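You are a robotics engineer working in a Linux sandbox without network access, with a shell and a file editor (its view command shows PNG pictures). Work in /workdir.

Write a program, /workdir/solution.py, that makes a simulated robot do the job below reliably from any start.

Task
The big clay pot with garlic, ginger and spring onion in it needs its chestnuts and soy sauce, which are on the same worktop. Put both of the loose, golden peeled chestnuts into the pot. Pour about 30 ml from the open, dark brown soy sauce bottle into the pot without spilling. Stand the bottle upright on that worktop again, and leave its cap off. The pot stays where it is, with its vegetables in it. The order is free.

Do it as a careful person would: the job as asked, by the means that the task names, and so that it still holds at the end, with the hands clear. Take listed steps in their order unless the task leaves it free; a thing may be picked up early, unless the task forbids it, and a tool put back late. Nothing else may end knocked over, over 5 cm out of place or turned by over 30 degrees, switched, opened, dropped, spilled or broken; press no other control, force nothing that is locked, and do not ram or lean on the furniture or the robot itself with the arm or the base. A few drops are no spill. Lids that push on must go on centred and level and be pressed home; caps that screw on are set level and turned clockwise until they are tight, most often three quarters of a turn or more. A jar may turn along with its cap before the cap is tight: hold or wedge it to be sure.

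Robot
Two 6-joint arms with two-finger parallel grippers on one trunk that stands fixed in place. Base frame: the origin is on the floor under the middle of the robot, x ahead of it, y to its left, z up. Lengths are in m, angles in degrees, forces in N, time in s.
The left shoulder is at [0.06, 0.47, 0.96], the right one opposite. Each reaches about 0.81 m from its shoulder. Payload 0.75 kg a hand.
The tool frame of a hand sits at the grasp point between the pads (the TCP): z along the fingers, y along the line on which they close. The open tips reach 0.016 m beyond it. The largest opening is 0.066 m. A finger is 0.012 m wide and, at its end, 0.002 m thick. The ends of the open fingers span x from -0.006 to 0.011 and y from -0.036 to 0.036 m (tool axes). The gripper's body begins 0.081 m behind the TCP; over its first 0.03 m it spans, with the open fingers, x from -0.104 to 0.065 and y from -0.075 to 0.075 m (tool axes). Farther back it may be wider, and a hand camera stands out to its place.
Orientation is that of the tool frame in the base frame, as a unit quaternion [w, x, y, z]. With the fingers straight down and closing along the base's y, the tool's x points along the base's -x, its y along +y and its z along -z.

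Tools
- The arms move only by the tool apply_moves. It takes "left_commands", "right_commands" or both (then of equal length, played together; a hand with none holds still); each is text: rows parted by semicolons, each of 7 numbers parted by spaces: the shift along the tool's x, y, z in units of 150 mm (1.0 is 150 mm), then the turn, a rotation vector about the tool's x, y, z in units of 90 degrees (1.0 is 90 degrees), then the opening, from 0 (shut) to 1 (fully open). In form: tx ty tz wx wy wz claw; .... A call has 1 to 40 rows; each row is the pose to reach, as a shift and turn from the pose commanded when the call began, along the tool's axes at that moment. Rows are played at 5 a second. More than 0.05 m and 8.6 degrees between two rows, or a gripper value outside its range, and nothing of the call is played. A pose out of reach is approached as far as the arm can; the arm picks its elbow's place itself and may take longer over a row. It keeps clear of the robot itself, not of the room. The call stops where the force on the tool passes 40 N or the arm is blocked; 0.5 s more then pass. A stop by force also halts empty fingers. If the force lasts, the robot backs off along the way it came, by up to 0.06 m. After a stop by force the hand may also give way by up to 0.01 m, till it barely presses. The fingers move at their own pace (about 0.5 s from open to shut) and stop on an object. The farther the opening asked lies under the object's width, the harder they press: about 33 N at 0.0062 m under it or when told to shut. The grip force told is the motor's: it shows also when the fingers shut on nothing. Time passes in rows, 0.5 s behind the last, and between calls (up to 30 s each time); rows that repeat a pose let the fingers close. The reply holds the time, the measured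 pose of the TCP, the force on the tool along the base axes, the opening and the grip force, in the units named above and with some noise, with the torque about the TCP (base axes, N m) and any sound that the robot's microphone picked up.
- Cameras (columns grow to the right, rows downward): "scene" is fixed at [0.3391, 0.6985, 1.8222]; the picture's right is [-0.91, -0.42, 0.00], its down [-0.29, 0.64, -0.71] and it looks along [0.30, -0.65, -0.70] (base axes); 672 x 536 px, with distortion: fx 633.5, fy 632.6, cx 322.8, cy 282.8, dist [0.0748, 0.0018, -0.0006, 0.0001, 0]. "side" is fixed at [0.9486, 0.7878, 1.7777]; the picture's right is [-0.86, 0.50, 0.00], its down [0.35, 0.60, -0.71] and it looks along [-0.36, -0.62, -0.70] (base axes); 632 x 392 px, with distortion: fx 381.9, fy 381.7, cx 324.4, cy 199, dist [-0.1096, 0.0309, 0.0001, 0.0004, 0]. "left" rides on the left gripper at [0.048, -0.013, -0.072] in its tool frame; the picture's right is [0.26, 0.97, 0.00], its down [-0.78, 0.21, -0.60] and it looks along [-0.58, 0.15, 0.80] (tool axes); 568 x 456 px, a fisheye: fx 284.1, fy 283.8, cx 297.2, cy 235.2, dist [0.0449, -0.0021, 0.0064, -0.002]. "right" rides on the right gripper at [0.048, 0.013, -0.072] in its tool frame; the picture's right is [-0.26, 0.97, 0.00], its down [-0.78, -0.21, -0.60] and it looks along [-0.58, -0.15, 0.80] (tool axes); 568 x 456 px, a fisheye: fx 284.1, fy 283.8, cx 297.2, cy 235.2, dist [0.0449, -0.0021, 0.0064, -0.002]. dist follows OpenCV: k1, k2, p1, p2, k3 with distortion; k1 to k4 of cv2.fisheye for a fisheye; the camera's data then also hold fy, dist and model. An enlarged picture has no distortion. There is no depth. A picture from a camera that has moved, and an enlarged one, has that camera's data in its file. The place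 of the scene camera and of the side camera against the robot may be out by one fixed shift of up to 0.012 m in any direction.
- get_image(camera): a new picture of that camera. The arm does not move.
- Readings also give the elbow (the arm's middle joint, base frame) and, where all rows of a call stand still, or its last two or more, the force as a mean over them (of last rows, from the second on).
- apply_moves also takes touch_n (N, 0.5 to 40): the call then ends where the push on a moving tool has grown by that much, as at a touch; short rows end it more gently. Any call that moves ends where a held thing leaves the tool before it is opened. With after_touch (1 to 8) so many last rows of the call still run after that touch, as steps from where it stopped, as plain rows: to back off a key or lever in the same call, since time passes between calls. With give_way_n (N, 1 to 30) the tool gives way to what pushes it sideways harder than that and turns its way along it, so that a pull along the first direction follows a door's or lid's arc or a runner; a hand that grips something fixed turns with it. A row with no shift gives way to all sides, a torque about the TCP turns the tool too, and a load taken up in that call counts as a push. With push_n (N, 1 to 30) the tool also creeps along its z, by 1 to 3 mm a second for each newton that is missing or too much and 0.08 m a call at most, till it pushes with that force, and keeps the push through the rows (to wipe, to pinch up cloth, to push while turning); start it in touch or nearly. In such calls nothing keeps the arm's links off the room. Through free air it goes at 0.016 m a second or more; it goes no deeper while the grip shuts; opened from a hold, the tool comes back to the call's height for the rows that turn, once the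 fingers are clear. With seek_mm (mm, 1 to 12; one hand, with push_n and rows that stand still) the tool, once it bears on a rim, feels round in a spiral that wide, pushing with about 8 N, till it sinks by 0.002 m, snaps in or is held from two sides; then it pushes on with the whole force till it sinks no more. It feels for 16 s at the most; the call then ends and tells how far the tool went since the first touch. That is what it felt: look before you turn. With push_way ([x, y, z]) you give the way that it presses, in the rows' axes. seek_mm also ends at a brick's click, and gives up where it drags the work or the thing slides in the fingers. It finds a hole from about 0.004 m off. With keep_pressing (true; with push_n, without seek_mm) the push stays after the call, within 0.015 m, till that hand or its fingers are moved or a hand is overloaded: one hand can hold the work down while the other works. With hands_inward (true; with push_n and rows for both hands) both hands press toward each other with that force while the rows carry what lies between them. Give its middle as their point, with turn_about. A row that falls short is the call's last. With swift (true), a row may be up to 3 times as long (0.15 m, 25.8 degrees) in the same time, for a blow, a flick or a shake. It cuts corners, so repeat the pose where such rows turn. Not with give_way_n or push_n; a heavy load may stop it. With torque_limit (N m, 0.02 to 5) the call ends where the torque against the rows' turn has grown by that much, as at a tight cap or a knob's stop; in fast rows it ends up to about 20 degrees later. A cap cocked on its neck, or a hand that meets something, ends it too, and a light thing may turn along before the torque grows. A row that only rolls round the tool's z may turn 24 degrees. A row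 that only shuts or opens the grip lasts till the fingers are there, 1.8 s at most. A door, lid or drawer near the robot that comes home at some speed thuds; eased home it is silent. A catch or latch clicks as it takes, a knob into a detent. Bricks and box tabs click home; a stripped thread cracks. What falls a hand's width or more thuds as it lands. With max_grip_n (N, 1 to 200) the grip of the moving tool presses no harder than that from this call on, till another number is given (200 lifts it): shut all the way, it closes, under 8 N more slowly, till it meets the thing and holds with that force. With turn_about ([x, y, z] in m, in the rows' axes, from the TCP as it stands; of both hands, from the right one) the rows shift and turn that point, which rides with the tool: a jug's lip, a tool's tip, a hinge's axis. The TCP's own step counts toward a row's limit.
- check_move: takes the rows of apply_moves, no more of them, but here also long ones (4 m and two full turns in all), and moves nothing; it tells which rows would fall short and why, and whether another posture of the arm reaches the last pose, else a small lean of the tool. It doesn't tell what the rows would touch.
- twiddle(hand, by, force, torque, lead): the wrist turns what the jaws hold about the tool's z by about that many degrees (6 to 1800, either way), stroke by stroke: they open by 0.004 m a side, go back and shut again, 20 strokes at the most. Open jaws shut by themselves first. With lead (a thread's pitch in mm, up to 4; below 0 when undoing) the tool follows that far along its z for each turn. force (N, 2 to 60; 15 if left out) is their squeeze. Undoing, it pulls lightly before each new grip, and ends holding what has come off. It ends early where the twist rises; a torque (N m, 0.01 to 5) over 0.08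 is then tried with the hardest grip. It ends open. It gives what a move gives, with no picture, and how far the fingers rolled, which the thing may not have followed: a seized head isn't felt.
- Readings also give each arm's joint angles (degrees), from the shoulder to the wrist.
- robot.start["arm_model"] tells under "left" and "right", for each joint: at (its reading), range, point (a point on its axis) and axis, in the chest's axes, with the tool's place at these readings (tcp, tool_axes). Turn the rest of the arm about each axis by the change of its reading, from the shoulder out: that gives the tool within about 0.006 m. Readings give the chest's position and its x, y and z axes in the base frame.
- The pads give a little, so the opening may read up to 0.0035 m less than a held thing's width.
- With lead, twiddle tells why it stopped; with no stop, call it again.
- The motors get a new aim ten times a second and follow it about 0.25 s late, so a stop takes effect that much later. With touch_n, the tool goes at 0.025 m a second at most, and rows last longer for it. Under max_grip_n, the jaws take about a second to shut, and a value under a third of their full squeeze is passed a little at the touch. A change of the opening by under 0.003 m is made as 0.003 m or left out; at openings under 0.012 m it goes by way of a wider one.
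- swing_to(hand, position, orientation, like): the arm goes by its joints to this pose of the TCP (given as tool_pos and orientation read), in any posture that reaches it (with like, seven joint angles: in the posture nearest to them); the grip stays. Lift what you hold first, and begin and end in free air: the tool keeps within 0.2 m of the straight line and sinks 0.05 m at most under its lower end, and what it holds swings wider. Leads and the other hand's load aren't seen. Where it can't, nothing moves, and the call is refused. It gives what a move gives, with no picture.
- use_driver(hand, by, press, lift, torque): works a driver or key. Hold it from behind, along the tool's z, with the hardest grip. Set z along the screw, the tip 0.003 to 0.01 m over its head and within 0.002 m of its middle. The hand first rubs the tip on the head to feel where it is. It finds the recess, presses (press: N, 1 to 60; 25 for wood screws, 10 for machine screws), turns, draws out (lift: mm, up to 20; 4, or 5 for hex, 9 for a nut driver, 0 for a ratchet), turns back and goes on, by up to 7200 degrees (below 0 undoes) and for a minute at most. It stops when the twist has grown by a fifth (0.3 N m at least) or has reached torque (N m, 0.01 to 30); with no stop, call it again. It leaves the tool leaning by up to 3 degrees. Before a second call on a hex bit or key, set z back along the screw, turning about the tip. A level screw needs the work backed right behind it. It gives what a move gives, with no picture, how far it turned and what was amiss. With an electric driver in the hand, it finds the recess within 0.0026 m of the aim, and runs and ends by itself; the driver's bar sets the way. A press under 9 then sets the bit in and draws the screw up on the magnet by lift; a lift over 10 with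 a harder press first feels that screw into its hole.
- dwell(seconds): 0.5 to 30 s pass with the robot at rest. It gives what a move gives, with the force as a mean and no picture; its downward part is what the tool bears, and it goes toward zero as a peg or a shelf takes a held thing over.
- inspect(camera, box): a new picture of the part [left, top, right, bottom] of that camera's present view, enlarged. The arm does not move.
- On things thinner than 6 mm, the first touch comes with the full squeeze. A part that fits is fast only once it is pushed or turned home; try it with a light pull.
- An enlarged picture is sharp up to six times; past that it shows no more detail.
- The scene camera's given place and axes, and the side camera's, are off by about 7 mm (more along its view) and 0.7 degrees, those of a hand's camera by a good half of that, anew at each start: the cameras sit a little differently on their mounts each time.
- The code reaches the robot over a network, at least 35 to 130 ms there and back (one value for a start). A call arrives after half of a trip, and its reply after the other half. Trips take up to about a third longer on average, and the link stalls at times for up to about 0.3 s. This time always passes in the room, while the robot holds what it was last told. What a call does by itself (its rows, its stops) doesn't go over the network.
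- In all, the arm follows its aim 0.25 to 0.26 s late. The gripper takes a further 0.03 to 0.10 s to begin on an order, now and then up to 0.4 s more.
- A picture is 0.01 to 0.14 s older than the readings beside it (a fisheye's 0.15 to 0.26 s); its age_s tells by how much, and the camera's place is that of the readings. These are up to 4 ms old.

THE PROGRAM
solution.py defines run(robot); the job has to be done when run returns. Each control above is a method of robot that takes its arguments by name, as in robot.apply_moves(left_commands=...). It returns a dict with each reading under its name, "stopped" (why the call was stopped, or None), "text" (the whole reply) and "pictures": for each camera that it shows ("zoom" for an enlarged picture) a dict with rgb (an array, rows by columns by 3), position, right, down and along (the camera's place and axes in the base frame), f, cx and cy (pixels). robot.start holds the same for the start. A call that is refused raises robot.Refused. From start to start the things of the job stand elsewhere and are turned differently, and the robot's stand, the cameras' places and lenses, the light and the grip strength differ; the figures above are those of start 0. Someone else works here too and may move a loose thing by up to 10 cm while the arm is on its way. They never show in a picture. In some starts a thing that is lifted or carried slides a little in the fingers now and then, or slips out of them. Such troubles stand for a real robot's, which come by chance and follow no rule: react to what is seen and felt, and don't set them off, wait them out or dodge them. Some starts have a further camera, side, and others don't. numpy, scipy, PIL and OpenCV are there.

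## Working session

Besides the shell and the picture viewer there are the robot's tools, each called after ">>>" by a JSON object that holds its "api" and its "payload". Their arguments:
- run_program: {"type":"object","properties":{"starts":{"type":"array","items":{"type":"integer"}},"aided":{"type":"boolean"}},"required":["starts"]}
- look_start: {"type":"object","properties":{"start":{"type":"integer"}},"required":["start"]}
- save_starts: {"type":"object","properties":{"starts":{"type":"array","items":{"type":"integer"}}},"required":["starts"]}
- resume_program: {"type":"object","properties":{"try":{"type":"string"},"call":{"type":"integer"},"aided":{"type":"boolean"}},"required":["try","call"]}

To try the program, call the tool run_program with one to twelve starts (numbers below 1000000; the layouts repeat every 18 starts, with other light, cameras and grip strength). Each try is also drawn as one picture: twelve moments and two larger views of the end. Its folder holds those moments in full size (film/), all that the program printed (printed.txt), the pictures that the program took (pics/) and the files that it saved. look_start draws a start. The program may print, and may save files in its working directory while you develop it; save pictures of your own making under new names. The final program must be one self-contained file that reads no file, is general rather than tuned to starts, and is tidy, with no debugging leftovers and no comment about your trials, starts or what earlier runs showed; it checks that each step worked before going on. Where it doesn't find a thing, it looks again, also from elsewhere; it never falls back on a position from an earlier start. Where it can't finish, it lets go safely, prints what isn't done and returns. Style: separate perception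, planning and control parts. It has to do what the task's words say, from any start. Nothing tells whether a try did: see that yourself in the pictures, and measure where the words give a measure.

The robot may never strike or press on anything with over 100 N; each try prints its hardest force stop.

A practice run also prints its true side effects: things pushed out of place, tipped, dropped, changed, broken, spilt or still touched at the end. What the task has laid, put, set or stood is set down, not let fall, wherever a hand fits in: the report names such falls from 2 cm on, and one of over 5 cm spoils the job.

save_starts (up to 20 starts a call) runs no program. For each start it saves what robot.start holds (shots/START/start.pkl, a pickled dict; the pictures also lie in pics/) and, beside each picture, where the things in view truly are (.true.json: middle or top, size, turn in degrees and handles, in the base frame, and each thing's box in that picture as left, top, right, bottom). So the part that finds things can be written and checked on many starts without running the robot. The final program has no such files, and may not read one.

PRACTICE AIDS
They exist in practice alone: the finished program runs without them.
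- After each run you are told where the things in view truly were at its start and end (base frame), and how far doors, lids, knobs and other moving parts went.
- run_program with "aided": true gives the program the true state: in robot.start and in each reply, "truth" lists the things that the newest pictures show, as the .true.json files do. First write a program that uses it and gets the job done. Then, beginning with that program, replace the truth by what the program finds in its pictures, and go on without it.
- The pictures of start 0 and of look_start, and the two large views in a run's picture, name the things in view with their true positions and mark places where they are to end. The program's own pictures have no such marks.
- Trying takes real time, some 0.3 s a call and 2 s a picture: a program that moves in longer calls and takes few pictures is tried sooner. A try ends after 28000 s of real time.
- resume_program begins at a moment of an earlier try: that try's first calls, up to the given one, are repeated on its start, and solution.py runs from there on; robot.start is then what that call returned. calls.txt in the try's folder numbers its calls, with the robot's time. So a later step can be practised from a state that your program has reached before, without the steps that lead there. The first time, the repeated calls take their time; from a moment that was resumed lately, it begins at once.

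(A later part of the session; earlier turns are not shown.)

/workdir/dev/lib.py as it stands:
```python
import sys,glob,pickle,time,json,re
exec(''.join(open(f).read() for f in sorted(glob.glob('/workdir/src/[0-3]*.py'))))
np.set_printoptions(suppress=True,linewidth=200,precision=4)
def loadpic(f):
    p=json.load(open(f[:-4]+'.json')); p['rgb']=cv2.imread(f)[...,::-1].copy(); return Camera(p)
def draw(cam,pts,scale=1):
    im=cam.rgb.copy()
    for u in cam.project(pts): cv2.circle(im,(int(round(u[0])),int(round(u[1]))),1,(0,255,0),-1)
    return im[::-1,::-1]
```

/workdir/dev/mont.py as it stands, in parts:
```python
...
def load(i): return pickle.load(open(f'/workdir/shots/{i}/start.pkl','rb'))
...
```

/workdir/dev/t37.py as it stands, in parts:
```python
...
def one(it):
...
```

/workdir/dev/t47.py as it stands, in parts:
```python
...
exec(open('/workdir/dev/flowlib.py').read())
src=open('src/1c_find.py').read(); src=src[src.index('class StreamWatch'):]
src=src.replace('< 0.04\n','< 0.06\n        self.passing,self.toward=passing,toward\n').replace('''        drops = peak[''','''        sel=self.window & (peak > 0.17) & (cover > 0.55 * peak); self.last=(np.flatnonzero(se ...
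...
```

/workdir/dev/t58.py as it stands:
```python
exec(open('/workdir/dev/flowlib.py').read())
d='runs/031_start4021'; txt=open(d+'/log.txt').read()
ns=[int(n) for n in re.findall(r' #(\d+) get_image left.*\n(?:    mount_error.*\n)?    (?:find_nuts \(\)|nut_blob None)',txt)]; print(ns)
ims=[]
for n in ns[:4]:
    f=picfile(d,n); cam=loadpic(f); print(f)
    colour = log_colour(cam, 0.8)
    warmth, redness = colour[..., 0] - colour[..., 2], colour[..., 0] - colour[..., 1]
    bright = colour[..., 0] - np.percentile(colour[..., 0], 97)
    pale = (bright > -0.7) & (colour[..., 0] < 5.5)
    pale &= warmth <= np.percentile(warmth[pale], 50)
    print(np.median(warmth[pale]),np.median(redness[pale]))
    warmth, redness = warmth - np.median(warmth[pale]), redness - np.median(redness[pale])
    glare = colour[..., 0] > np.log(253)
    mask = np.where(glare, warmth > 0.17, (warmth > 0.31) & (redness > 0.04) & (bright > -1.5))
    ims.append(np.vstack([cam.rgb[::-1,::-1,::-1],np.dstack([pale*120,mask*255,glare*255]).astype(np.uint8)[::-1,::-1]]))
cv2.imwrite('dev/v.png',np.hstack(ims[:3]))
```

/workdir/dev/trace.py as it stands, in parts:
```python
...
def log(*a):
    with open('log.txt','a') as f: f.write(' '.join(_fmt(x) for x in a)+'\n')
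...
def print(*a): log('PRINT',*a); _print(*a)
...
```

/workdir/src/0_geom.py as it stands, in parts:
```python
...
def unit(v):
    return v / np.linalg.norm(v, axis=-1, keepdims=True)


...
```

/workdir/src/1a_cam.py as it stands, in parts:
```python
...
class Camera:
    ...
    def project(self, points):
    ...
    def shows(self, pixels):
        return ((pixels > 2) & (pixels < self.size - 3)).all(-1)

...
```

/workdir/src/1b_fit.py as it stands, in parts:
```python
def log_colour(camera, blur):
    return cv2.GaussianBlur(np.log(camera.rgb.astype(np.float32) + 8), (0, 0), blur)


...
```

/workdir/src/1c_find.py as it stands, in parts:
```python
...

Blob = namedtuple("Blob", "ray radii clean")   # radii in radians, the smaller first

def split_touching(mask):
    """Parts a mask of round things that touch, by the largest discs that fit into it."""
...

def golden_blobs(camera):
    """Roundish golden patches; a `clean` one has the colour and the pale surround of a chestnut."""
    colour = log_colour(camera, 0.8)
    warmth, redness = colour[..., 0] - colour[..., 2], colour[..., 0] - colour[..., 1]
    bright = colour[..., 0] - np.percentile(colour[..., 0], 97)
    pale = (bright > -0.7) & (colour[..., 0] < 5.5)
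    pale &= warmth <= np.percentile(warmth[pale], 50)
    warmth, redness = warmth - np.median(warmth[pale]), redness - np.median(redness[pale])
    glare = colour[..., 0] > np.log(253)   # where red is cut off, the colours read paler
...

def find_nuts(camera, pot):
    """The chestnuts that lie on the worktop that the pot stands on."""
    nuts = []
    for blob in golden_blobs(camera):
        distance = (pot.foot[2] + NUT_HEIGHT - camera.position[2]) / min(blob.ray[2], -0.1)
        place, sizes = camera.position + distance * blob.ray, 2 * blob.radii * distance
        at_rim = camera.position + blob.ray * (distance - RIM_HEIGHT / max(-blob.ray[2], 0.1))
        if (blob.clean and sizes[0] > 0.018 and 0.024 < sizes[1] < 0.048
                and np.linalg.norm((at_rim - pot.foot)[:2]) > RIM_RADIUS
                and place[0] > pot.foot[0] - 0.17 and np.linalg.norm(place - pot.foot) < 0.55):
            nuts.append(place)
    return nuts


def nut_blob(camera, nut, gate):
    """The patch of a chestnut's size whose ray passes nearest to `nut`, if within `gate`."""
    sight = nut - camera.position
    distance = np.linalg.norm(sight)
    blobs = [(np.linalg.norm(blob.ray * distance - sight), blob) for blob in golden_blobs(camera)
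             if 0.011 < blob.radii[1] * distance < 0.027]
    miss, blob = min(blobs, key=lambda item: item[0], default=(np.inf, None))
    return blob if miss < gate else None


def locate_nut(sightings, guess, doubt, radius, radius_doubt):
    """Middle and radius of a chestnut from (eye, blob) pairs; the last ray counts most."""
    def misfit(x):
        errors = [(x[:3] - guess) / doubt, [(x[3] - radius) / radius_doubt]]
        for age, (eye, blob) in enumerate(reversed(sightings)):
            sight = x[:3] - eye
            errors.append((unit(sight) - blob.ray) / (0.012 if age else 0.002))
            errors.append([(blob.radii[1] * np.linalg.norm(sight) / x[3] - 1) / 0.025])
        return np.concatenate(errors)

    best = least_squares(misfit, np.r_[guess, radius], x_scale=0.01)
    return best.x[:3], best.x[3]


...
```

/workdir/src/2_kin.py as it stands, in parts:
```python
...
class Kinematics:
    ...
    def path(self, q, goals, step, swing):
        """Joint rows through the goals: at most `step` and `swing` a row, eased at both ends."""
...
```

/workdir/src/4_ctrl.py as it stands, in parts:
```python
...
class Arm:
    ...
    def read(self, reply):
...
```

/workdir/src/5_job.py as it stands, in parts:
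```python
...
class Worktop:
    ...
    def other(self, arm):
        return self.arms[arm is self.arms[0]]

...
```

```bash
cd /workdir && python3 dev/t58.py; cat dev/flowlib.py; cat dev/trace.py; ls runs | wc -l; du -sh runs; nproc
```

```text
[15, 23, 31, 41, 49, 57, 68, 79]
runs/031_start4021/pics/017_left.png
0.15488768 0.111996174
runs/031_start4021/pics/027_left.png
0.15264273 0.11065197
runs/031_start4021/pics/037_left.png
0.14814043 0.108710766
runs/031_start4021/pics/049_left.png
0.1473124 0.108368635
exec(open('/workdir/dev/lib.py').read())
def load_flows(d,pics=True):
    out=[]
    if not os.path.exists(d+'/flow.pkl'): return out
    txt=open(d+'/log.txt').read()
    times={int(l.split()[0]):float(l.split()[1]) for l in open(d+'/calls.txt') if l[0].isdigit()}
    gauges=[[float(x) for x in re.findall(r'sauce_level ([\d.]+)',p)] for p in txt.split('== gauge')[1:]]
    for i,rec in enumerate(pickle.load(open(d+'/flow.pkl','rb'))):
        rec['pot']=Body(*rec['pot']); rec['times']=np.array([times.get(n,0) for n in rec['n']])
        rec['levels']=gauges
        if pics:
            rec['cams']=[]
            for n in rec['n']:
                c=Camera.__new__(Camera); c.__dict__.update(rec['cam']); c.rgb=cv2.imread(picfile(d,n))[...,::-1].copy(); rec['cams'].append(c)
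        out.append(rec)
    return out
import os
def picfile(d,n):
    calls=[l.split() for l in open(d+'/calls.txt') if l[0].isdigit()]
    k=sum(c[3] in('get_image','inspect') for c in calls[:n])
    return sorted(f for f in glob.glob(d+'/pics/*.png') if not os.path.basename(f).startswith('000'))[k-1]


# ---- development tracing (not part of the solution) ----
import time as _time, re as _re
_S={'text':{},'t0':_time.time(),'n':0,'t':0,'seen':[]}
def _fmt(x):
    if isinstance(x,Body): return 'Body(%s ax %s)'%(np.round(x.foot,4),np.round(np.degrees(x.axis[:2]),1)) if x.axis[2]>.9 else 'Body(%s %s)'%(np.round(x.foot,4),np.round(x.axis,3))
    if isinstance(x,Pose): return 'Pose(%s y%.0f p%.0f)'%(np.round(x.p,4),bearing(x.R[:,2]),np.degrees(np.arcsin(-x.R[2,2])))
    if isinstance(x,Blob): return 'Blob(%s %s)'%(np.round(x.radii,4),x.clean)
    if isinstance(x,(tuple,list)): return '('+', '.join(_fmt(v) for v in x)+')'
    if isinstance(x,np.ndarray) and x.shape==(3,3): return 'axes(y%.0f p%.0f)'%(bearing(x[:,2]),np.degrees(np.arcsin(-x[2,2])))
    if isinstance(x,(np.ndarray,float,np.floating)): return str(np.round(x,4))
    if isinstance(x,Arm): return x.side
    if isinstance(x,Camera): return 'cam'
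    return str(x)
def log(*a):
    with open('log.txt','a') as f: f.write(' '.join(_fmt(x) for x in a)+'\n')
def _wrap(name):
    f=globals()[name]
    def g(*a,**k):
        t=_time.process_time(); r=f(*a,**k); log('   ',name,r,'(%.1fs)'%(_time.process_time()-t) if _time.process_time()-t>.5 else ''); return r
    globals()[name]=g
for _n in 'refind_pot refind_held find_pot find_bottle refind_bottle sauce_level mount_error find_nuts locate_nut nut_blob plan_nut_release plan_bottle_grasp'.split(): _wrap(_n)
def _wrapm(cls,name,enter=True,leave=False):
    f=getattr(cls,name)
    def g(self,*a,**k):
        if enter: log('==',name,*[x for x in a if not isinstance(x,list)][:4],'wall %d'%(_time.time()-_S['t0']))
        r=f(self,*a,**k)
        if leave: log('   ',name,'->',r)
        return r
    setattr(cls,name,g)
for _c,_ns in ((Worktop,'survey park'),(Chestnuts,'pick take hand_over lay_down let_go'),(Sauce,'gauge serve grasp lift pour stand')):
    for _n in _ns.split(): _wrapm(_c,_n)
import pickle as _pk
_sw,_th,_up=StreamWatch.__init__,StreamWatch.flow,FlowMeter.watch
def _sw2(self,camera,pot,spot):
    _sw(self,camera,pot,spot); _S.setdefault('flows',[]).append(dict(pot=tuple(pot),spot=spot,cam=dict(camera.__dict__,rgb=None),n=[_S['n']],t=[],tilt=[],m=[]))
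def _th2(self,camera):
    r=_th(self,camera); f=_S['flows'][-1]; f['n'].append(_S['n']); f['m'].append(r); return r
def _up2(self,time,*most):
    f=_S['flows'][-1]; k=len(f['m']); f.setdefault('k',[]).append(k); _S['quiet']=True; _up(self,time,*most); r=self.amount; _S['quiet']=False; f['t'].append(time); f['tilt'].append(_S['T']); f['total']=_S['sauce'].poured
    log('    seen %.1f model %.1f'%(self.seen,self.drained[self.brim]),'burst %.1f max %.2f n%d poured %.1f'%(r,max(f['m'][k:]),len(f['m'])-k,_S['sauce'].poured),'veg z',_S.pop('vz','')); f['times']=self.times; _pk.dump(_S['flows'],open('flow.pkl','wb'))
StreamWatch.__init__,StreamWatch.flow,FlowMeter.watch=_sw2,_th2,_up2
_lev=Arm.level
def _level(self,body,camera):
    r=_lev(self,body,camera); log('    level',self,r,'tilt',np.round(np.degrees(Rotation.from_matrix(self.tilt).as_rotvec()),1),'in tool',np.round(self.pose.to_tool(r.foot+UP*.078)*1000,1)); return r
Arm.level=_level
_tilt_of=tilt_of
_play=Arm.send
def _p(self,rows,**k):
    try: return _play(self,rows,**k)
    finally:
        if _S.get('sauce') and _S['sauce'].held: _S['T']=tilt_of(self.pose,_S['sauce'].held)
        r=_S['last']; e=np.degrees(Rotation.from_matrix(self.aim.R.T@self.reading.R).as_rotvec())
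        log(' #%d t%.1f'%(_S['n'],r['t']),self.side[0],'n%d'%len(rows),self.pose,'err',np.round((self.reading.p-self.aim.p)*1000),np.round(e,1),'F',np.round(r[self.side+'_contact_force']),'w',self.width,'g%.0f'%r[self.side+'_gripper_force'],'q',np.round(np.degrees(self.q_read)).astype(int),*(['T%.2f'%tilt_of(self.pose,_S['sauce'].held)] if _S.get('sauce') and _S['sauce'].held and _S['sauce'].holds(self) else []),r['stopped'] or '')
Arm.send=_p
class _Robot:
    def __init__(s,r): s._r=r; s.start=r.start; s.Refused=r.Refused
    def __getattr__(s,n):
        f=getattr(s._r,n)
        def g(**k):
            r=f(**k); _S['n']+=1; _S['last']=r if 't' in r else _S.get('last')
            if n in('get_image','inspect'):
                tr=[(t['name'][:9],t['centre'],t.get('tilt','')) for t in r.get('truth',[]) if t["name"] in("peeled chestnut","soy sauce bottle","clay pot")]
                for t in r.get('truth',[]):
                    if t['name'][:3] in('gar','gin','spr'): _S['vz']=max(_S.get('vz',0),t['centre'][2])
                new=[t for t in tr if t not in _S['seen']]; _S['seen']+=new
                if not _S.get('quiet'): log(' #%d'%_S['n'],n,k.get('camera'),*([str(new).replace("'","")] if new else []))
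            else:
                extra=[l for l in r['text'].split('\n') if l.strip() and not _re.match(r'(t|left_[a-z_ ]+|right_[a-z_ ]+|chest [a-z]+): |\w+ joints allow',l)]
                extra=[l[:300] for l in extra if _S['text'].setdefault(_re.sub(r'[-0-9.]+','',l),[]).append(1) or len(_S['text'][_re.sub(r'[-0-9.]+','',l)])<7]
                if extra: log('   TEXT',*extra)
            return r
        return g
_si=Sauce.__init__
def _si2(self,w): _si(self,w); _S['sauce']=self
Sauce.__init__=_si2
_run=run
_print=print
def print(*a): log('PRINT',*a); _print(*a)
def run(robot):
    try: _run(_Robot(robot))
    except Exception as e:
        import traceback; log(traceback.format_exc()); _print('CRASH',repr(e))
143
6.8G	runs
2
```

View /workdir/dev/v.png

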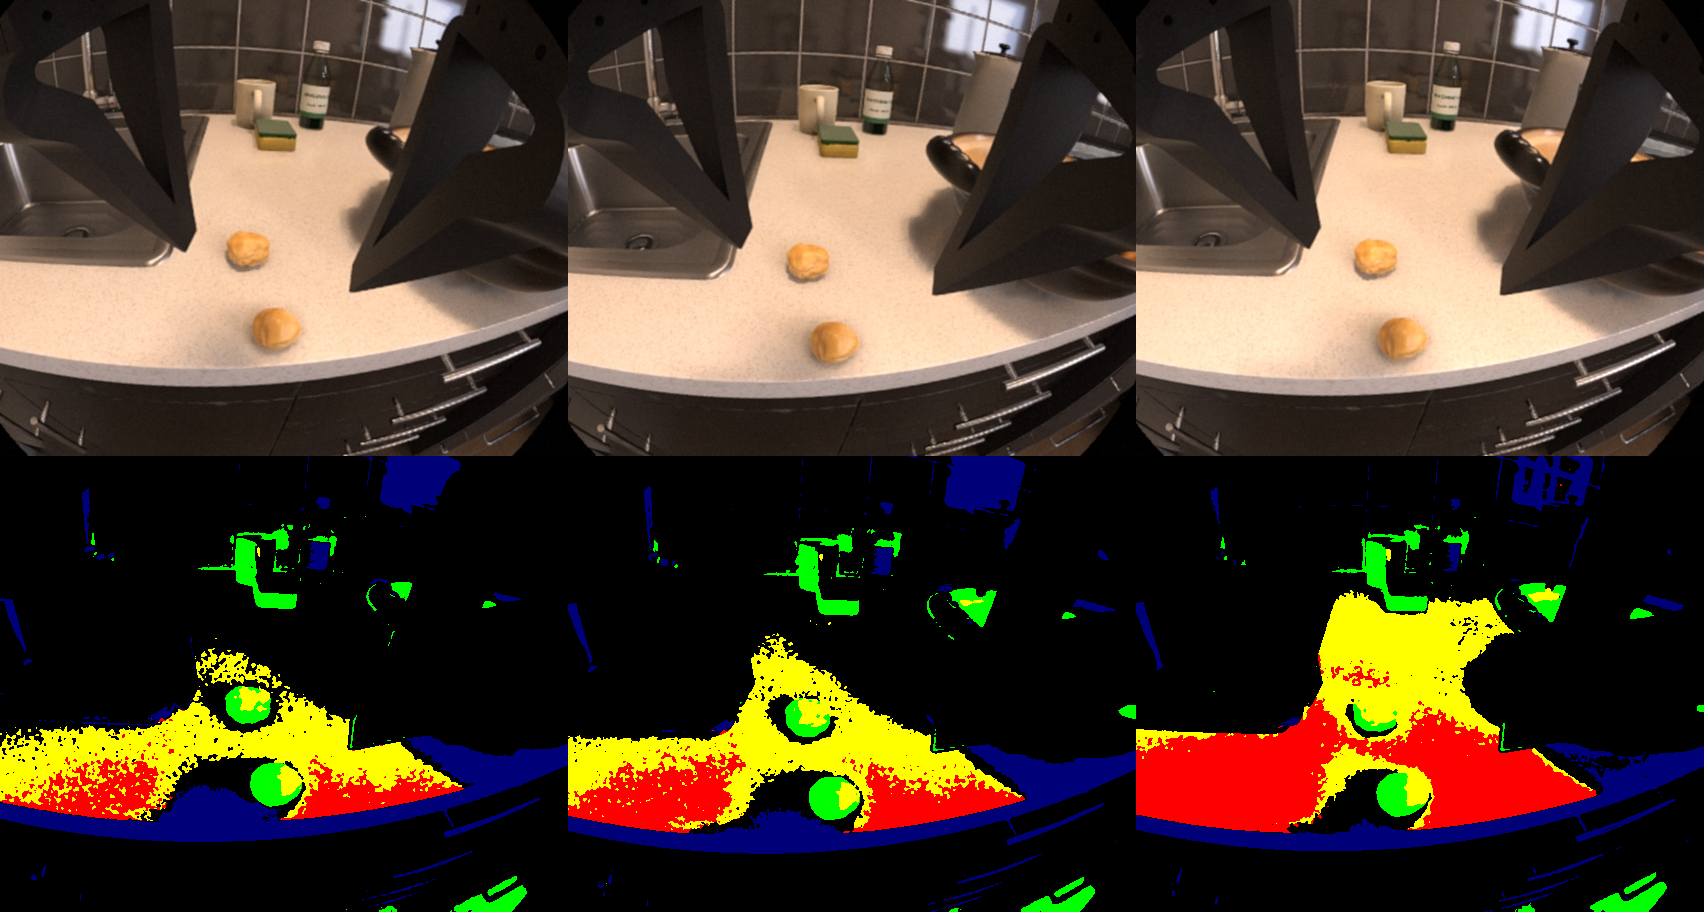

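```bash
cd /workdir && python3 - <<'EOF'
import re
s=open('src/1c_find.py').read()
a=s.index('def golden_blobs(camera):'); b=s.index('def find_nuts(')
new='''def golden_patches(camera, cast):
    """Roundish golden patches, where the light is warmer by `cast` than on the palest things."""
    colour = log_colour(camera, 0.8)
    warmth, redness = colour[..., 0] - colour[..., 2], colour[..., 0] - colour[..., 1]
    bright = colour[..., 0] - np.percentile(colour[..., 0], 97)
    pale = (bright > -0.7) & (colour[..., 0] < 5.5)
    pale &= warmth <= np.percentile(warmth[pale], 50)
    warmth, redness = warmth - np.median(warmth[pale]) - cast, redness - np.median(redness[pale])
    glare = colour[..., 0] > np.log(253)   # where red is cut off, the colours read paler
    mask = np.where(glare, warmth > 0.17, (warmth > 0.31) & (redness > 0.04) & (bright > -1.5))
    mask = cv2.morphologyEx(mask.astype(np.uint8), cv2.MORPH_OPEN, np.ones((3, 3), np.uint8))
    golden = glare | ((warmth > 0.42) & (redness > 0.1) & (redness < 0.36) & (bright > -1.0))
    bare = (warmth < 0.25) & (redness > -0.12) & (bright > -1.0)
    for contour in cv2.findContours(mask, cv2.RETR_EXTERNAL, cv2.CHAIN_APPROX_NONE)[0]:
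        if len(contour) < 12 or not camera.shows(contour[:, 0]).all():
            continue
        whole = cv2.drawContours(np.zeros_like(mask), [contour], 0, 1, cv2.FILLED)
        surround = (cv2.dilate(whole, np.ones((9, 9), np.uint8))
                    > cv2.dilate(whole, np.ones((5, 5), np.uint8)))
        for part in split_touching(whole):
            hull = cv2.fillConvexPoly(np.zeros_like(mask), cv2.convexHull(part), 1) > 0
            if len(part) < 12 or mask[hull].mean() < 0.8:
                continue
            rays = camera.rays(np.argwhere(hull)[:, ::-1])
            radii = 2 * np.sqrt(np.abs(np.linalg.eigvalsh(np.cov(rays.T))[1:]))
            radii -= 0.7 / camera.focal[0]     # blur widens a patch
            clean = golden[hull].mean() > 0.5 and bare[surround].mean() > 0.65
            if radii[0] > 0.55 * radii[1]:
                yield Blob(unit(rays.mean(0)), radii, clean)


def golden_blobs(camera):
    """The patches found in either light; of those that overlap, the first clean one."""
    patches = [blob for cast in (0, 0.15) for blob in golden_patches(camera, cast)]
    blobs = []
    for blob in sorted(patches, key=lambda blob: not blob.clean):
        if all(np.linalg.norm(blob.ray - other.ray) > other.radii[0] for other in blobs):
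            blobs.append(blob)
    return blobs


'''
s=s[:a]+new+s[b:]
s=s.replace('Blob = namedtuple("Blob", "ray radii clean")   # radii in radians, the smaller first','''# Radii are in radians, the smaller first; a clean blob has a chestnut's colour and pale surround.
Blob = namedtuple("Blob", "ray radii clean")''')
open('src/1c_find.py','w').write(s)
EOF
cat > dev/t59.py <<'EOF'
# regression of the blob finder over all traced pictures
exec(open('/workdir/dev/flowlib.py').read())
out=[]
for d in sorted(glob.glob('runs/0[12-3][0-9]_*')):
    if not os.path.exists(d+'/log.txt') or d[5:8]<'019': continue
    txt=open(d+'/log.txt').read()
    calls=[l.split() for l in open(d+'/calls.txt') if l[0].isdigit()]
    pics=sorted(f for f in glob.glob(d+'/pics/*.png') if not os.path.basename(f).startswith('000'))
    for m in re.finditer(r' #(\d+) get_image (left|right).*\n(?:    (?:mount_error|find_pot|level).*\n)*    (find_nuts|nut_blob) (.*)',txt):
        n=int(m.group(1)); k=sum(c[3] in('get_image','inspect') for c in calls[:n])
        if k-1>=len(pics) or m.group(2) not in pics[k-1]: continue
        cam=loadpic(pics[k-1])
        out.append((pics[k-1],m.group(3),m.group(4),[tuple(b) for b in golden_patches(cam,0)],[tuple(b) for b in golden_patches(cam,0.15)]))
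pickle.dump(out,open('dev/blobs.pkl','wb')); print(len(out))
EOF
time python3 dev/t59.py
```

```text
984
real	1m50.658s
user	1m37.696s
sys	0m10.029s
```

```bash
cd /workdir && cat > dev/t60.py <<'EOF'
exec(open('/workdir/dev/flowlib.py').read())
out=pickle.load(open('dev/blobs.pkl','rb'))
tiles=[];tiles2=[]
def crop(cam,b,txt):
    u=cam.project(cam.position+b.ray); im=cv2.copyMakeBorder(cam.rgb,80,80,80,80,cv2.BORDER_CONSTANT).copy(); x,y=(u+80).astype(int)
    cv2.circle(im,(x,y),int(b.radii[1]*cam.focal[0]),(0,255,0),1)
    h=int(min(79,max(25,2*b.radii[1]*cam.focal[0])))
    t=cv2.resize(im[y-h:y+h,x-h:x+h][::-1,::-1,::-1],(120,120)); cv2.putText(t,txt,(1,10),0,0.33,(255,255,0),1); return t
for f,kind,res,A,B in out:
    A=[Blob(*a) for a in A]; B=[Blob(*b) for b in B]
    blobs=[]
    for blob in sorted(A+B,key=lambda b:not b.clean):
        if all(np.linalg.norm(blob.ray-o.ray)>o.radii[0] for o in blobs): blobs.append(blob)
    new=[b for b in blobs if any(b is x for x in B)]
    for b in new:
        if (kind=='find_nuts' and b.clean and b.radii[1]>0.02) :
            tiles.append(crop(loadpic(f),b,f[5:8]+' '+f.split('start')[1].split('/')[0]+' '+f.split('/')[-1][:3]))
        if (kind=='nut_blob' and b.radii[1]>0.06):
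            tiles2.append(crop(loadpic(f),b,f[5:8]+' '+f.split('start')[1].split('/')[0]+' '+f.split('/')[-1][:3]+' %d'%b.clean))
print(len(tiles),len(tiles2))
def mont(t):
    t=t[:112]; t=t+[np.zeros((120,120,3),np.uint8)]*(-len(t)%14); return np.vstack([np.hstack(t[i:i+14]) for i in range(0,len(t),14)])
cv2.imwrite('dev/v.png',mont(tiles)); cv2.imwrite('dev/v2.png',mont(tiles2))
EOF
python3 dev/t60.py
```

```text
16 24
```

View /workdir/dev/v.png

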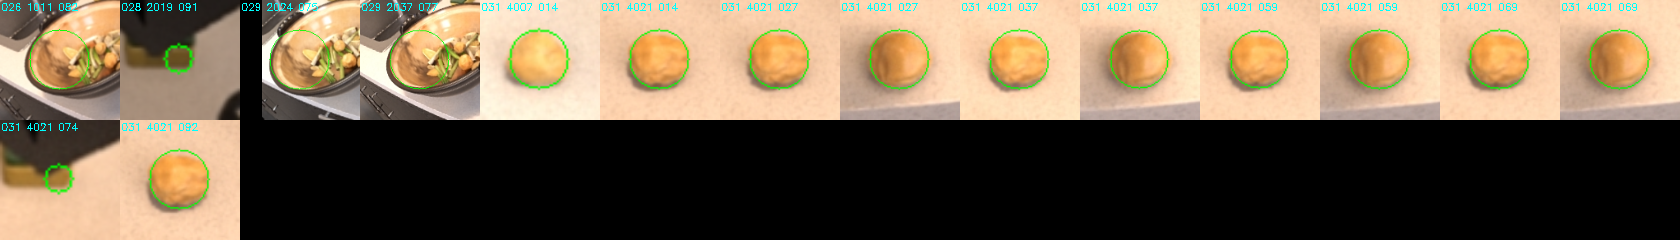

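View /workdir/dev/v2.png

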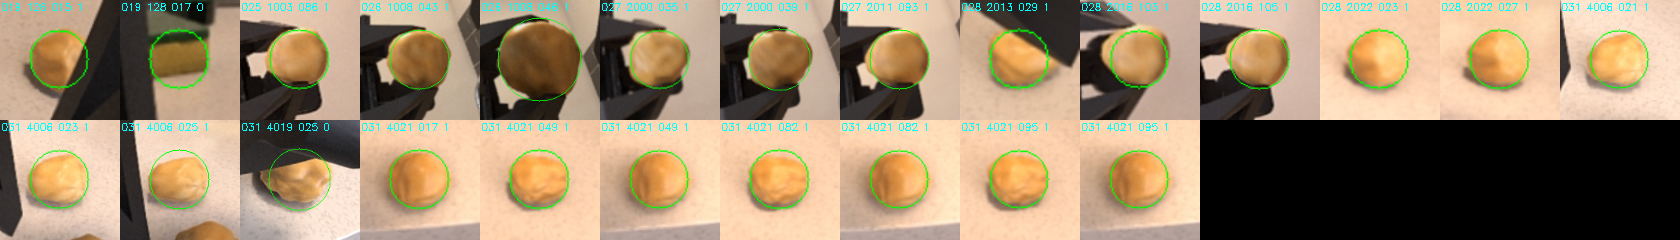

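```bash
cd /workdir && cat > dev/t61.py <<'EOF'
exec(open('/workdir/dev/flowlib.py').read())
out=pickle.load(open('dev/blobs.pkl','rb'))
rat=[]
for f,kind,res,A,B in out:
    A=[Blob(*a) for a in A]; B=[Blob(*b) for b in B]
    for b in B:
        for a in A:
            if np.linalg.norm(a.ray-b.ray)<a.radii[0] and b.clean and b.radii[1]>0.05 and b.radii[1]<0.25:
                if not a.clean: print(f[5:],kind,a.radii,b.radii,np.round(np.linalg.norm(a.ray-b.ray)/a.radii[1],2))
                else: rat.append(b.radii[1]/a.radii[1])
print(np.percentile(rat,[1,10,50,90,99]))
print([ (f[5:],res) for f,kind,res,A,B in out if res.startswith('None')])
EOF
python3 dev/t61.py
```

```text
019_start126/pics/015_left.png nut_blob [0.0579 0.0727] [0.0549 0.069 ] 0.0
025_start1003/pics/086_right.png nut_blob [0.0806 0.0857] [0.0668 0.0845] 0.1
026_start1008/pics/043_right.png nut_blob [0.1348 0.1414] [0.1331 0.1353] 0.02
026_start1008/pics/046_right.png nut_blob [0.1752 0.1968] [0.1718 0.1938] 0.01
026_start1011/pics/082_right.png find_nuts [0.1253 0.1351] [0.1092 0.1208] 0.08
027_start2000/pics/035_right.png nut_blob [0.1033 0.1076] [0.0895 0.1083] 0.08
027_start2000/pics/039_right.png nut_blob [0.1361 0.1482] [0.131  0.1448] 0.03
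027_start2011/pics/093_right.png nut_blob [0.1073 0.122 ] [0.0985 0.1177] 0.05
028_start2013/pics/029_left.png nut_blob [0.0468 0.0661] [0.0434 0.0603] 0.03
028_start2016/pics/103_right.png nut_blob [0.0612 0.0705] [0.0512 0.0668] 0.14
028_start2016/pics/105_right.png nut_blob [0.0816 0.0926] [0.0738 0.0893] 0.08
029_start2024/pics/075_right.png find_nuts [0.1166 0.147 ] [0.1036 0.1348] 0.07
029_start2037/pics/077_right.png find_nuts [0.1307 0.1372] [0.1138 0.1291] 0.07
[0.5439 0.9432 0.9627 0.9767 0.9853]
[('028_start2013/pics/017_left.png', 'None '), ('028_start2014/pics/017_left.png', 'None '), ('028_start2016/pics/017_left.png', 'None '), ('028_start2017/pics/017_left.png', 'None '), ('028_start2018/pics/017_left.png', 'None '), ('028_start2019/pics/018_left.png', 'None '), ('031_start4021/pics/017_left.png', 'None '), ('031_start4021/pics/049_left.png', 'None '), ('031_start4021/pics/082_left.png', 'None '), ('031_start4021/pics/095_left.png', 'None ')]
```

```bash
cd /workdir && python3 - <<'EOF'
s=open('src/1c_find.py').read()
a=s.index('def golden_blobs(camera):'); b=s.index('def find_nuts(')
s=s[:a]+s[b:]
s=s.replace('def golden_patches(camera, cast):','def golden_blobs(camera, cast):')
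s=s.replace('''Blob = namedtuple("Blob", "ray radii clean")
''','''Blob = namedtuple("Blob", "ray radii clean")
CASTS = (0.0, 0.15)                        # how much warmer a lamp may make the worktop
''')
s=s.replace('''    for blob in golden_blobs(camera):
        distance = (pot''','''    for blob in (blob for cast in CASTS for blob in golden_blobs(camera, cast)):
        distance = (pot''')
s=s.replace('''np.linalg.norm(place - pot.foot) < 0.55):
''','''np.linalg.norm(place - pot.foot) < 0.55
                and all(np.linalg.norm(place - other) > 0.015 for other in nuts)):
''')
a=s.index('    blobs = [(np.linalg.norm(blob.ray * distance'); b=s.index('def locate_nut(')
s=s[:a]+'''    for cast in CASTS:
        blobs = [(np.linalg.norm(blob.ray * distance - sight), blob)
                 for blob in golden_blobs(camera, cast) if 0.011 < blob.radii[1] * distance < 0.027]
        miss, blob = min(blobs, key=lambda item: item[0], default=(np.inf, None))
        if miss < gate:
            return blob
    return None


'''+s[b:]
open('src/1c_find.py','w').write(s)
EOF
sed -n '/^# Radii are/,/^def locate_nut/p' src/1c_find.py; cat dev/hop5.py dev/table.py; cat dev/t56.py
```

```text
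# Radii are in radians, the smaller first; a clean blob has a chestnut's colour and pale surround.
Blob = namedtuple("Blob", "ray radii clean")
CASTS = (0.0, 0.15)                        # how much warmer a lamp may make the worktop


def split_touching(mask):
    """Parts a mask of round things that touch, by the largest discs that fit into it."""
    depth = cv2.distanceTransform(mask, cv2.DIST_L2, 5)
    pixels, depths = np.c_[columns, rows], depth[rows, columns]
    best = depths.argmax()
    beyond = np.linalg.norm(pixels - pixels[best], axis=1) - depths[best]
    second = np.where(beyond > 0.45 * depths[best], depths, 0).argmax()
    waist = sample(depth, np.linspace(pixels[best], pixels[second], 20)).min()
    if depths[second] < 0.55 * depths[best] or waist > 0.9 * depths[second] - 1:
        return [pixels]
    nearer = beyond < np.linalg.norm(pixels - pixels[second], axis=1) - depths[second]
    return [pixels[nearer], pixels[~nearer]]


def golden_blobs(camera, cast):
    """Roundish golden patches, where the light is warmer by `cast` than on the palest things."""
    colour = log_colour(camera, 0.8)
    warmth, redness = colour[..., 0] - colour[..., 2], colour[..., 0] - colour[..., 1]
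    bright = colour[..., 0] - np.percentile(colour[..., 0], 97)
    pale = (bright > -0.7) & (colour[..., 0] < 5.5)
    pale &= warmth <= np.percentile(warmth[pale], 50)
    warmth, redness = warmth - np.median(warmth[pale]) - cast, redness - np.median(redness[pale])
    glare = colour[..., 0] > np.log(253)   # where red is cut off, the colours read paler
    mask = np.where(glare, warmth > 0.17, (warmth > 0.31) & (redness > 0.04) & (bright > -1.5))
    mask = cv2.morphologyEx(mask.astype(np.uint8), cv2.MORPH_OPEN, np.ones((3, 3), np.uint8))
    golden = glare | ((warmth > 0.42) & (redness > 0.1) & (redness < 0.36) & (bright > -1.0))
    bare = (warmth < 0.25) & (redness > -0.12) & (bright > -1.0)
    for contour in cv2.findContours(mask, cv2.RETR_EXTERNAL, cv2.CHAIN_APPROX_NONE)[0]:
        if len(contour) < 12 or not camera.shows(contour[:, 0]).all():
            continue
        whole = cv2.drawContours(np.zeros_like(mask), [contour], 0, 1, cv2.FILLED)
        surround = (cv2.dilate(whole, np.ones((9, 9), np.uint8))
                    > cv2.dilate(whole, np.ones((5, 5), np.uint8)))
        for part in split_touching(whole):
            hull = cv2.fillConvexPoly(np.zeros_like(mask), cv2.convexHull(part), 1) > 0
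            if len(part) < 12 or mask[hull].mean() < 0.8:
                continue
            rays = camera.rays(np.argwhere(hull)[:, ::-1])
            radii = 2 * np.sqrt(np.abs(np.linalg.eigvalsh(np.cov(rays.T))[1:]))
            radii -= 0.7 / camera.focal[0]     # blur widens a patch
            clean = golden[hull].mean() > 0.5 and bare[surround].mean() > 0.65
            if radii[0] > 0.55 * radii[1]:
                yield Blob(unit(rays.mean(0)), radii, clean)


def find_nuts(camera, pot):
    """The chestnuts that lie on the worktop that the pot stands on."""
    nuts = []
    for blob in (blob for cast in CASTS for blob in golden_blobs(camera, cast)):
        distance = (pot.foot[2] + NUT_HEIGHT - camera.position[2]) / min(blob.ray[2], -0.1)
        place, sizes = camera.position + distance * blob.ray, 2 * blob.radii * distance
        at_rim = camera.position + blob.ray * (distance - RIM_HEIGHT / max(-blob.ray[2], 0.1))
        if (blob.clean and sizes[0] > 0.018 and 0.024 < sizes[1] < 0.048
                and np.linalg.norm((at_rim - pot.foot)[:2]) > RIM_RADIUS
                and place[0] > pot.foot[0] - 0.17 and np.linalg.norm(place - pot.foot) < 0.55
                and all(np.linalg.norm(place - other) > 0.015 for other in nuts)):
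            nuts.append(place)
    return nuts


def nut_blob(camera, nut, gate):
    """The patch of a chestnut's size whose ray passes nearest to `nut`, if within `gate`."""
    sight = nut - camera.position
    distance = np.linalg.norm(sight)
    for cast in CASTS:
        blobs = [(np.linalg.norm(blob.ray * distance - sight), blob)
                 for blob in golden_blobs(camera, cast) if 0.011 < blob.radii[1] * distance < 0.027]
        miss, blob = min(blobs, key=lambda item: item[0], default=(np.inf, None))
        if miss < gate:
            return blob
    return None


def locate_nut(sightings, guess, doubt, radius, radius_doubt):


# ---- experiment: what makes the vegetables hop ----
import os as _os
_plan_pour0=plan_pour
def plan_pour(kin, held, pot, tilt, height, leeway=0.065):
    v=_S['V']; ahead=heading(kin.azimuth(pot.foot))
    if tilt>60: height+=v.get('dz',0)
    pose=_plan_pour0(kin, held, pot, tilt, height, leeway)
    if 'short' in v and tilt>60:
        pose=_plan_pour0(kin, held, Body(pot.foot-ahead*(v['short']-.035)+np.cross(UP,ahead)*v.get('left',0),UP), tilt, height, leeway)
    return pose
def _dose(self, arm, meter, steepest):
    v=_S['V']; R=arm.robot; rec=_S['rec']=dict(v=v,rows=[],cam=_S['cam'],pot=tuple(_S['pot']))
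    rec['mouth']=arm.pose.to_base(self.held.foot+self.held.axis*BOTTLE_HEIGHT)-arm.pot.foot
    def note(r,V):
        _S['quiet']=True; z=R.inspect(camera=_S['cam'],box=_S['box']); _S['quiet']=False
        rec['rows'].append(dict(t=r['t'],V=V,n=_S['n'],thud=r['text'].count('thud'),things=[(t['name'],t['centre']) for t in z.get('truth',[]) if t['name'][:3] in('gar','gin','spr')]))
        return r['t']
    note(arm.reply,0)
    for _ in range(40):
        tilt=tilt_of(arm.pose,self.held); meter.watch(arm.reply['t'],tilt,6)
        if meter.running: break
        self.tip(arm,.5)
    brim,V,t=meter.brims[meter.brim],meter.drained[meter.brim],meter.times[-1]
    for _ in range(150):
        flow=(14.5*(tilt-brim)-V)/3
        if V+flow*.55>v['ml']: break
        old=tilt
        if flow<v['steady']: self.tip(arm,v['step']); r=arm.reply; tilt=tilt_of(arm.pose,self.held)
        else: r=R.dwell(seconds=.5)
        dt=r['t']-t; V+=max(14.5*((tilt+old)/2-brim)-V,0)*(1-np.exp(-dt/3)); t=note(r,V)
    self.tip(arm,-8); note(arm.reply,V); rec['back']=len(rec['rows'])
    for k in range(14): note(R.dwell(seconds=.5 if k<10 else 1.5),V)
    meter.amount=30; _pk.dump(rec,open('hop5.pkl','wb'))
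Sauce.dose=_dose
DOSE_SLACK=25
_park=Worktop.park
def _park2(self):
    rec=_S.get('rec')
    if rec:
        R=self.arms[0].robot; z=R.inspect(camera=_S['cam'],box=_S['box']); rec['rows'].append(dict(t=_S['last']['t'],V=0,n=_S['n'],thud=0,things=[]))
        rec['poured']=_S['sauce'].poured; _pk.dump(rec,open('hop5.pkl','wb'))
Worktop.park=_park2
_run5=run
def run(robot):
    fixed=[(n,Camera(p)) for n,p in robot.start['pictures'].items() if n in('scene','side')]
    (pot,score),name,cam=max([(find_pot(c),n,c) for n,c in fixed],key=lambda x:x[0][1]+.2*(x[1]=='scene'))
    _S.update(cam=name,pot=pot,box=cam.box(ring(pot,.135,.04,np.arange(0,360,10),cam.position)[0]))
    b=np.array([t['centre'][:2] for t in robot.start['truth'] if t['name']=='soy sauce bottle'][0])
    layout=min(BOTTLES,key=lambda k:np.linalg.norm(b-BOTTLES[k])); key=TABLE[layout]
    _S['V']=dict(dict(ml=30,steady=1.9,step=.5),**VARIANTS[key],key=key); print('layout',layout,key)
    _run5(robot)
BOTTLES={0:[0.661,-0.32],1:[0.533,-0.24],2:[0.617,-0.33],3:[0.669,-0.192],4:[0.559,-0.244],5:[0.683,-0.241],6:[0.522,-0.208],7:[0.537,-0.219],8:[0.638,-0.184],9:[0.627,-0.248],10:[0.665,-0.223],11:[0.608,-0.247],12:[0.592,-0.208],13:[0.633,-0.329],14:[0.562,-0.298],15:[0.527,-0.268],16:[0.578,-0.208],17:[0.537,-0.216]}
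VARIANTS=dict(A={},SW=dict(steady=.6,step=.3,short=.095),F=dict(steady=7,step=1.5),L=dict(ml=22))
TABLE={4:'A',9:'A',5:'SW',10:'SW',6:'F',11:'F',7:'L',12:'L',17:'L'}
# activity of the onions in hop5 experiments
exec(open('/workdir/dev/flowlib.py').read())
from scipy.optimize import linear_sum_assignment as lsa
def green(f,pot):
    cam=loadpic(f); g=np.mgrid[140:-140:280j,140:-140:280j].transpose(1,2,0)/1000
    im=sample(cv2.GaussianBlur(cam.rgb,(0,0),1),cam.project(pot.foot+np.dstack([g,np.full((280,280),0.018)]))).astype(np.float32)
    L=np.log(im+8); gr=L[...,1]-L[...,0]; inside=np.hypot(*g.transpose(2,0,1))<.125
    ref=np.median(gr[inside]); m=(gr>ref+.33)&(L[...,1]-L[...,2]>.3)&inside
    return cv2.morphologyEx(m.astype(np.uint8),cv2.MORPH_OPEN,np.ones((3,3),np.uint8)),im
res=[]
if __name__=='__main__':
 for d in sorted(sum([glob.glob('runs/'+a+'*') for a in sys.argv[1:]],[])):
  if not os.path.exists(d+'/hop5.pkl'): print(d,'none'); continue
  r=pickle.load(open(d+'/hop5.pkl','rb')); pot=Body(*r['pot']); prev=None; act=[]; s=[]
  for i,row in enumerate(r['rows']):
    m,_=green(picfile(d,row['n']),pot)
    a=0 if prev is None else (m>cv2.dilate(prev,np.ones((7,7),np.uint8))).sum()/100; prev=m; act.append(a)
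    z=max([c[2] for n,c in row['things']]+[0])
    s.append(('|' if i==r['back']-1 else '')+('%d'%round(a) if a>=.5 else '.')+('^' if z>.95 else '')+'T'*row['thud']+('(%d)'%row['V'] if i<r['back'] and i%4==1 else ''))
  print(d[5:].replace('start',''),r['v']['key'],'%.0f ml'%r.get('poured',0),'mouth',np.round(r['mouth']*1000).astype(int),'act %.0f'%sum(act[:-1]),'dur %.0f'%(r['rows'][r['back']-1]['t']-r['rows'][1]['t']),''.join(x if x=='.' else ' '+x+' ' for x in s).replace('  ',' '))
```

```bash
cd /workdir && python3 dev/t56.py 031; grep -l -i thud runs/*/log.txt | wc -l; for f in $(grep -l -i thud runs/0[123]*/log.txt); do echo $f; grep -n -i -E "thud|== (pour|stand|gauge|park)" $f | cut -c1-110 | sed 's/wall.*//' | tr '\n' '|' | cut -c1-520; echo; done
```

```text
031_4000 A 34 ml mouth [-15 -42 202] act 16 dur 11 . 2(9) ... .(19) ... 1(31) |2 2 3 1 1 1 3 ........ 7 
031_4001 SW 31 ml mouth [-60 -82 203] act 19 dur 20 . .(10) 1 .. .(15) ... .(19) ... .(24) 1 2 1 1(28) . |1 2 . 2 1 ... 1 2 1 1 ... 2 
031_4002 F 33 ml mouth [-15 -40 203] act 4 dur 3 . .(11) .. |. ... 1 ... 1 .......
031_4003 L 26 ml mouth [-21 -49 202] act 5 dur 6 . .(10) ... .(22) |. .. 1 1^ 1 1 ........ 3 
031_4005 A 34 ml mouth [-15 -40 199] act 10 dur 10 . .(9) ... .(20) ... .(30) |. 1 3 . 1 ... 2 1 1 .... 1 
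031_4006 SW 24 ml mouth [-61 -79 197] act 8 dur 20 . .(9) ... .(15) ... 1(19) . 1 . .(22) . 2 . .(28) ... |.(30) .... 1 ..... 1 ... 2 
031_4007 F 29 ml mouth [-19 -43 196] act 9 dur 3 . .(11) 1 2 |3 3 ............. 3 
031_4008 L 26 ml mouth [-15 -42 201] act 13 dur 7 . .(10) . 1 . .(17) .. |. 1 3 1 .^ 1 . 2 . 1 . 0 . 2 . 4 
031_4018 A 32 ml mouth [-19 -44 201] act 15 dur 10 . .(8) ... .(17) ... .(28) |2 3 1 . 2 . 1 2 1 1 1 .....
031_4019 SW 24 ml mouth [-58 -80 202] act 8 dur 17 . .(14) ... 1(19) ... .(24) 1 1 . .(28) . 1 |. 2 ............. 6 
031_4020 F 38 ml mouth [-16 -44 206] act 11 dur 3 . .(13) . 1 |. 1 2 1 1 2 1 1 . 1 ......
031_4021 L 28 ml mouth [-27 -52 206] act 4 dur 4 . .(15) . 3 . |.(22) . 1 ............ 1 
13
runs/014_start111/log.txt
146:== gauge right Body([ 0.6876 -0.2178  0.8911] ax [0. 0.]) |200:== pour right left 157.8451 |269:== stand right (Body([ 0.6716 -0.1813  0.9082] ax [0. 0.]), Pose([ 0.6769 -0.1778  0.9894] y25 p15), Pose(|270:   TEXT heard: thud|283:== gauge right Body([ 0.6716 -0.1813  0.9082] ax [0. 0.]) |304:== gauge right Body([ 0.6874 -0.2172  0.8926] ax [0. 0.]) |325:== gauge right Body([ 0.6882 -0.2166  0.892 ] ax [0. 0.]) |346:== gauge right Body([ 0.688  -0.216   0.8928] ax [0. 0.]) |379:== gauge right Body([ 0.6903 -0.2

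runs/014_start122/log.txt
216:== gauge right Body([ 0.5622 -0.2869  0.9097] ax [0. 0.]) |269:== pour right left 157.6344 |288:== stand right (Body([ 0.5578 -0.2908  0.9119] ax [0. 0.]), Pose([ 0.5628 -0.2887  0.9941] y20 p15), Pose(|301:== gauge right Body([ 0.5578 -0.2908  0.9119] ax [0. 0.]) |351:== pour right left 157.6344 |404:   TEXT heard: thud|409:== stand right (Body([ 0.5588 -0.2896  0.9122] ax [0. 0.]), Pose([ 0.5649 -0.2856  0.9921] y20 p15), Pose(|422:== gauge right Body([ 0.5588 -0.2896  0.9122] ax [0. 0.]) |470:== pour right l

runs/014_start124/log.txt
146:== gauge right Body([ 0.5851 -0.1996  0.908 ] ax [0. 0.]) |196:== pour right left 164.7996 |268:== stand right (Body([ 0.5818 -0.203   0.9096] ax [0. 0.]), Pose([ 0.5882 -0.2013  0.989 ] y27 p16), Pose(|270:   TEXT heard: thud|283:== gauge right Body([ 0.5818 -0.203   0.9096] ax [0. 0.]) |303:== park |

runs/017_start117/log.txt
16:== gauge right Body([ 0.631  -0.2296  0.9069] ax [0. 0.]) |67:== pour right left 185.8737 30.0 |129:== stand right (Body([ 0.6248 -0.2395  0.9122] ax [0. 0.]), Pose([ 0.6306 -0.237   0.9935] y23 p14), Pose(|131:   TEXT heard: thud|148:== gauge right Body([ 0.6248 -0.2395  0.9122] ax [0. 0.]) |162:== park |

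runs/019_start126/log.txt
209:== gauge right Body([ 0.6704 -0.3273  0.9099] ax [0. 0.]) |260:== pour right left |302:== stand right (Body([ 0.6608 -0.3119  0.9126] ax [0. 0.]), Pose([ 0.6656 -0.31    0.9935] y15 p15), Pose(|303:   TEXT heard: thud|321:== gauge right Body([ 0.6608 -0.3119  0.9126] ax [0. 0.]) |373:== pour right left |409:== stand right (Body([ 0.6622 -0.3111  0.9125] ax [0. 0.]), Pose([ 0.668  -0.3068  0.9946] y15 p14), Pose(|427:== gauge right Body([ 0.6622 -0.3111  0.9125] ax [0. 0.]) |441:== park |

runs/019_start133/log.txt
135:== gauge right Body([ 0.5547 -0.2098  0.9046] ax [0. 0.]) |187:== pour right left |229:== stand right (Body([ 0.539  -0.2066  0.9105] ax [0. 0.]), Pose([ 0.5474 -0.2012  0.9952] y29 p14), Pose(|238:   TEXT heard: thud, thud|248:== gauge right Body([ 0.539  -0.2066  0.9105] ax [0. 0.]) |299:== pour right left |323:== stand right (Body([ 0.5423 -0.2038  0.9111] ax [0. 0.]), Pose([ 0.5464 -0.1994  0.9903] y30 p15), Pose(|341:== gauge right Body([ 0.5423 -0.2038  0.9111] ax [0. 0.]) |391:== pour right left |427:== 

runs/021_start133/log.txt
16:== gauge right Body([ 0.5552 -0.2106  0.9047] ax [0. 0.]) |90:SOUND 99.1 heard: thud, thud|

runs/022_start117/log.txt
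16:== gauge right Body([ 0.6311 -0.2287  0.9067] ax [0. 0.]) |83:SOUND 110.6 heard: thud|88:== stand right (Body([ 0.6246 -0.2397  0.9117] ax [0. 0.]), Pose([ 0.6311 -0.2365  0.9917] y23 p15), Pose([|106:== gauge right Body([ 0.6246 -0.2397  0.9117] ax [0. 0.]) |

runs/022_start126/log.txt
16:== gauge right Body([ 0.6699 -0.3269  0.9108] ax [0. 0.]) |87:   TEXT heard: thud|89:SOUND 134.1 heard: thud|95:== stand right (Body([ 0.6599 -0.3128  0.9128] ax [0. 0.]), Pose([ 0.6673 -0.3084  0.9927] y15 p14), Pose([|113:== gauge right Body([ 0.6599 -0.3128  0.9128] ax [0. 0.]) |

runs/022_start133/log.txt
16:== gauge right Body([ 0.5547 -0.2114  0.9047] ax [0. 0.]) |88:   TEXT heard: thud|90:SOUND 151.5 heard: thud|93:SOUND 170.2 heard: thud|95:== stand right (Body([ 0.5391 -0.2062  0.9122] ax [0. 0.]), Pose([ 0.5438 -0.2009  0.9946] y29 p14), Pose([|97:   TEXT heard: thud|113:== gauge right Body([ 0.5391 -0.2062  0.9122] ax [0. 0.]) |

runs/029_start2024/log.txt
143:== gauge right Body([ 0.635  -0.1747  0.9129] ax [0. 0.]) |197:== pour right left |233:   TEXT heard: thud|235:== stand right (Body([ 0.6379 -0.2031  0.913 ] ax [0. 0.]), Pose([ 0.646  -0.2032  0.9932] y24 p14), Pose(|254:== gauge right Body([ 0.6379 -0.2031  0.913 ] ax [0. 0.]) |268:== park |

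runs/029_start2055/log.txt
168:== gauge right Body([ 0.7192 -0.2004  0.9115] ax [0. 0.]) |222:== pour right left |263:== stand right (Body([ 0.6715 -0.1806  0.9086] ax [0. 0.]), Pose([ 0.6776 -0.1746  0.99  ] y25 p14), Pose(|265:   TEXT heard: thud|278:   TEXT heard: thud|283:== gauge right Body([ 0.6715 -0.1806  0.9086] ax [0. 0.]) |297:== park |

runs/031_start4005/log.txt
154:== gauge right Body([ 0.6291 -0.2238  0.9094] ax [0. 0.]) |208:== pour right left |245:== stand right (Body([ 0.6242 -0.2395  0.9118] ax [0. 0.]), Pose([ 0.6307 -0.2372  0.9923] y23 p15), Pose(|257:   TEXT heard: thud|264:== gauge right Body([ 0.6242 -0.2395  0.9118] ax [0. 0.]) |
```

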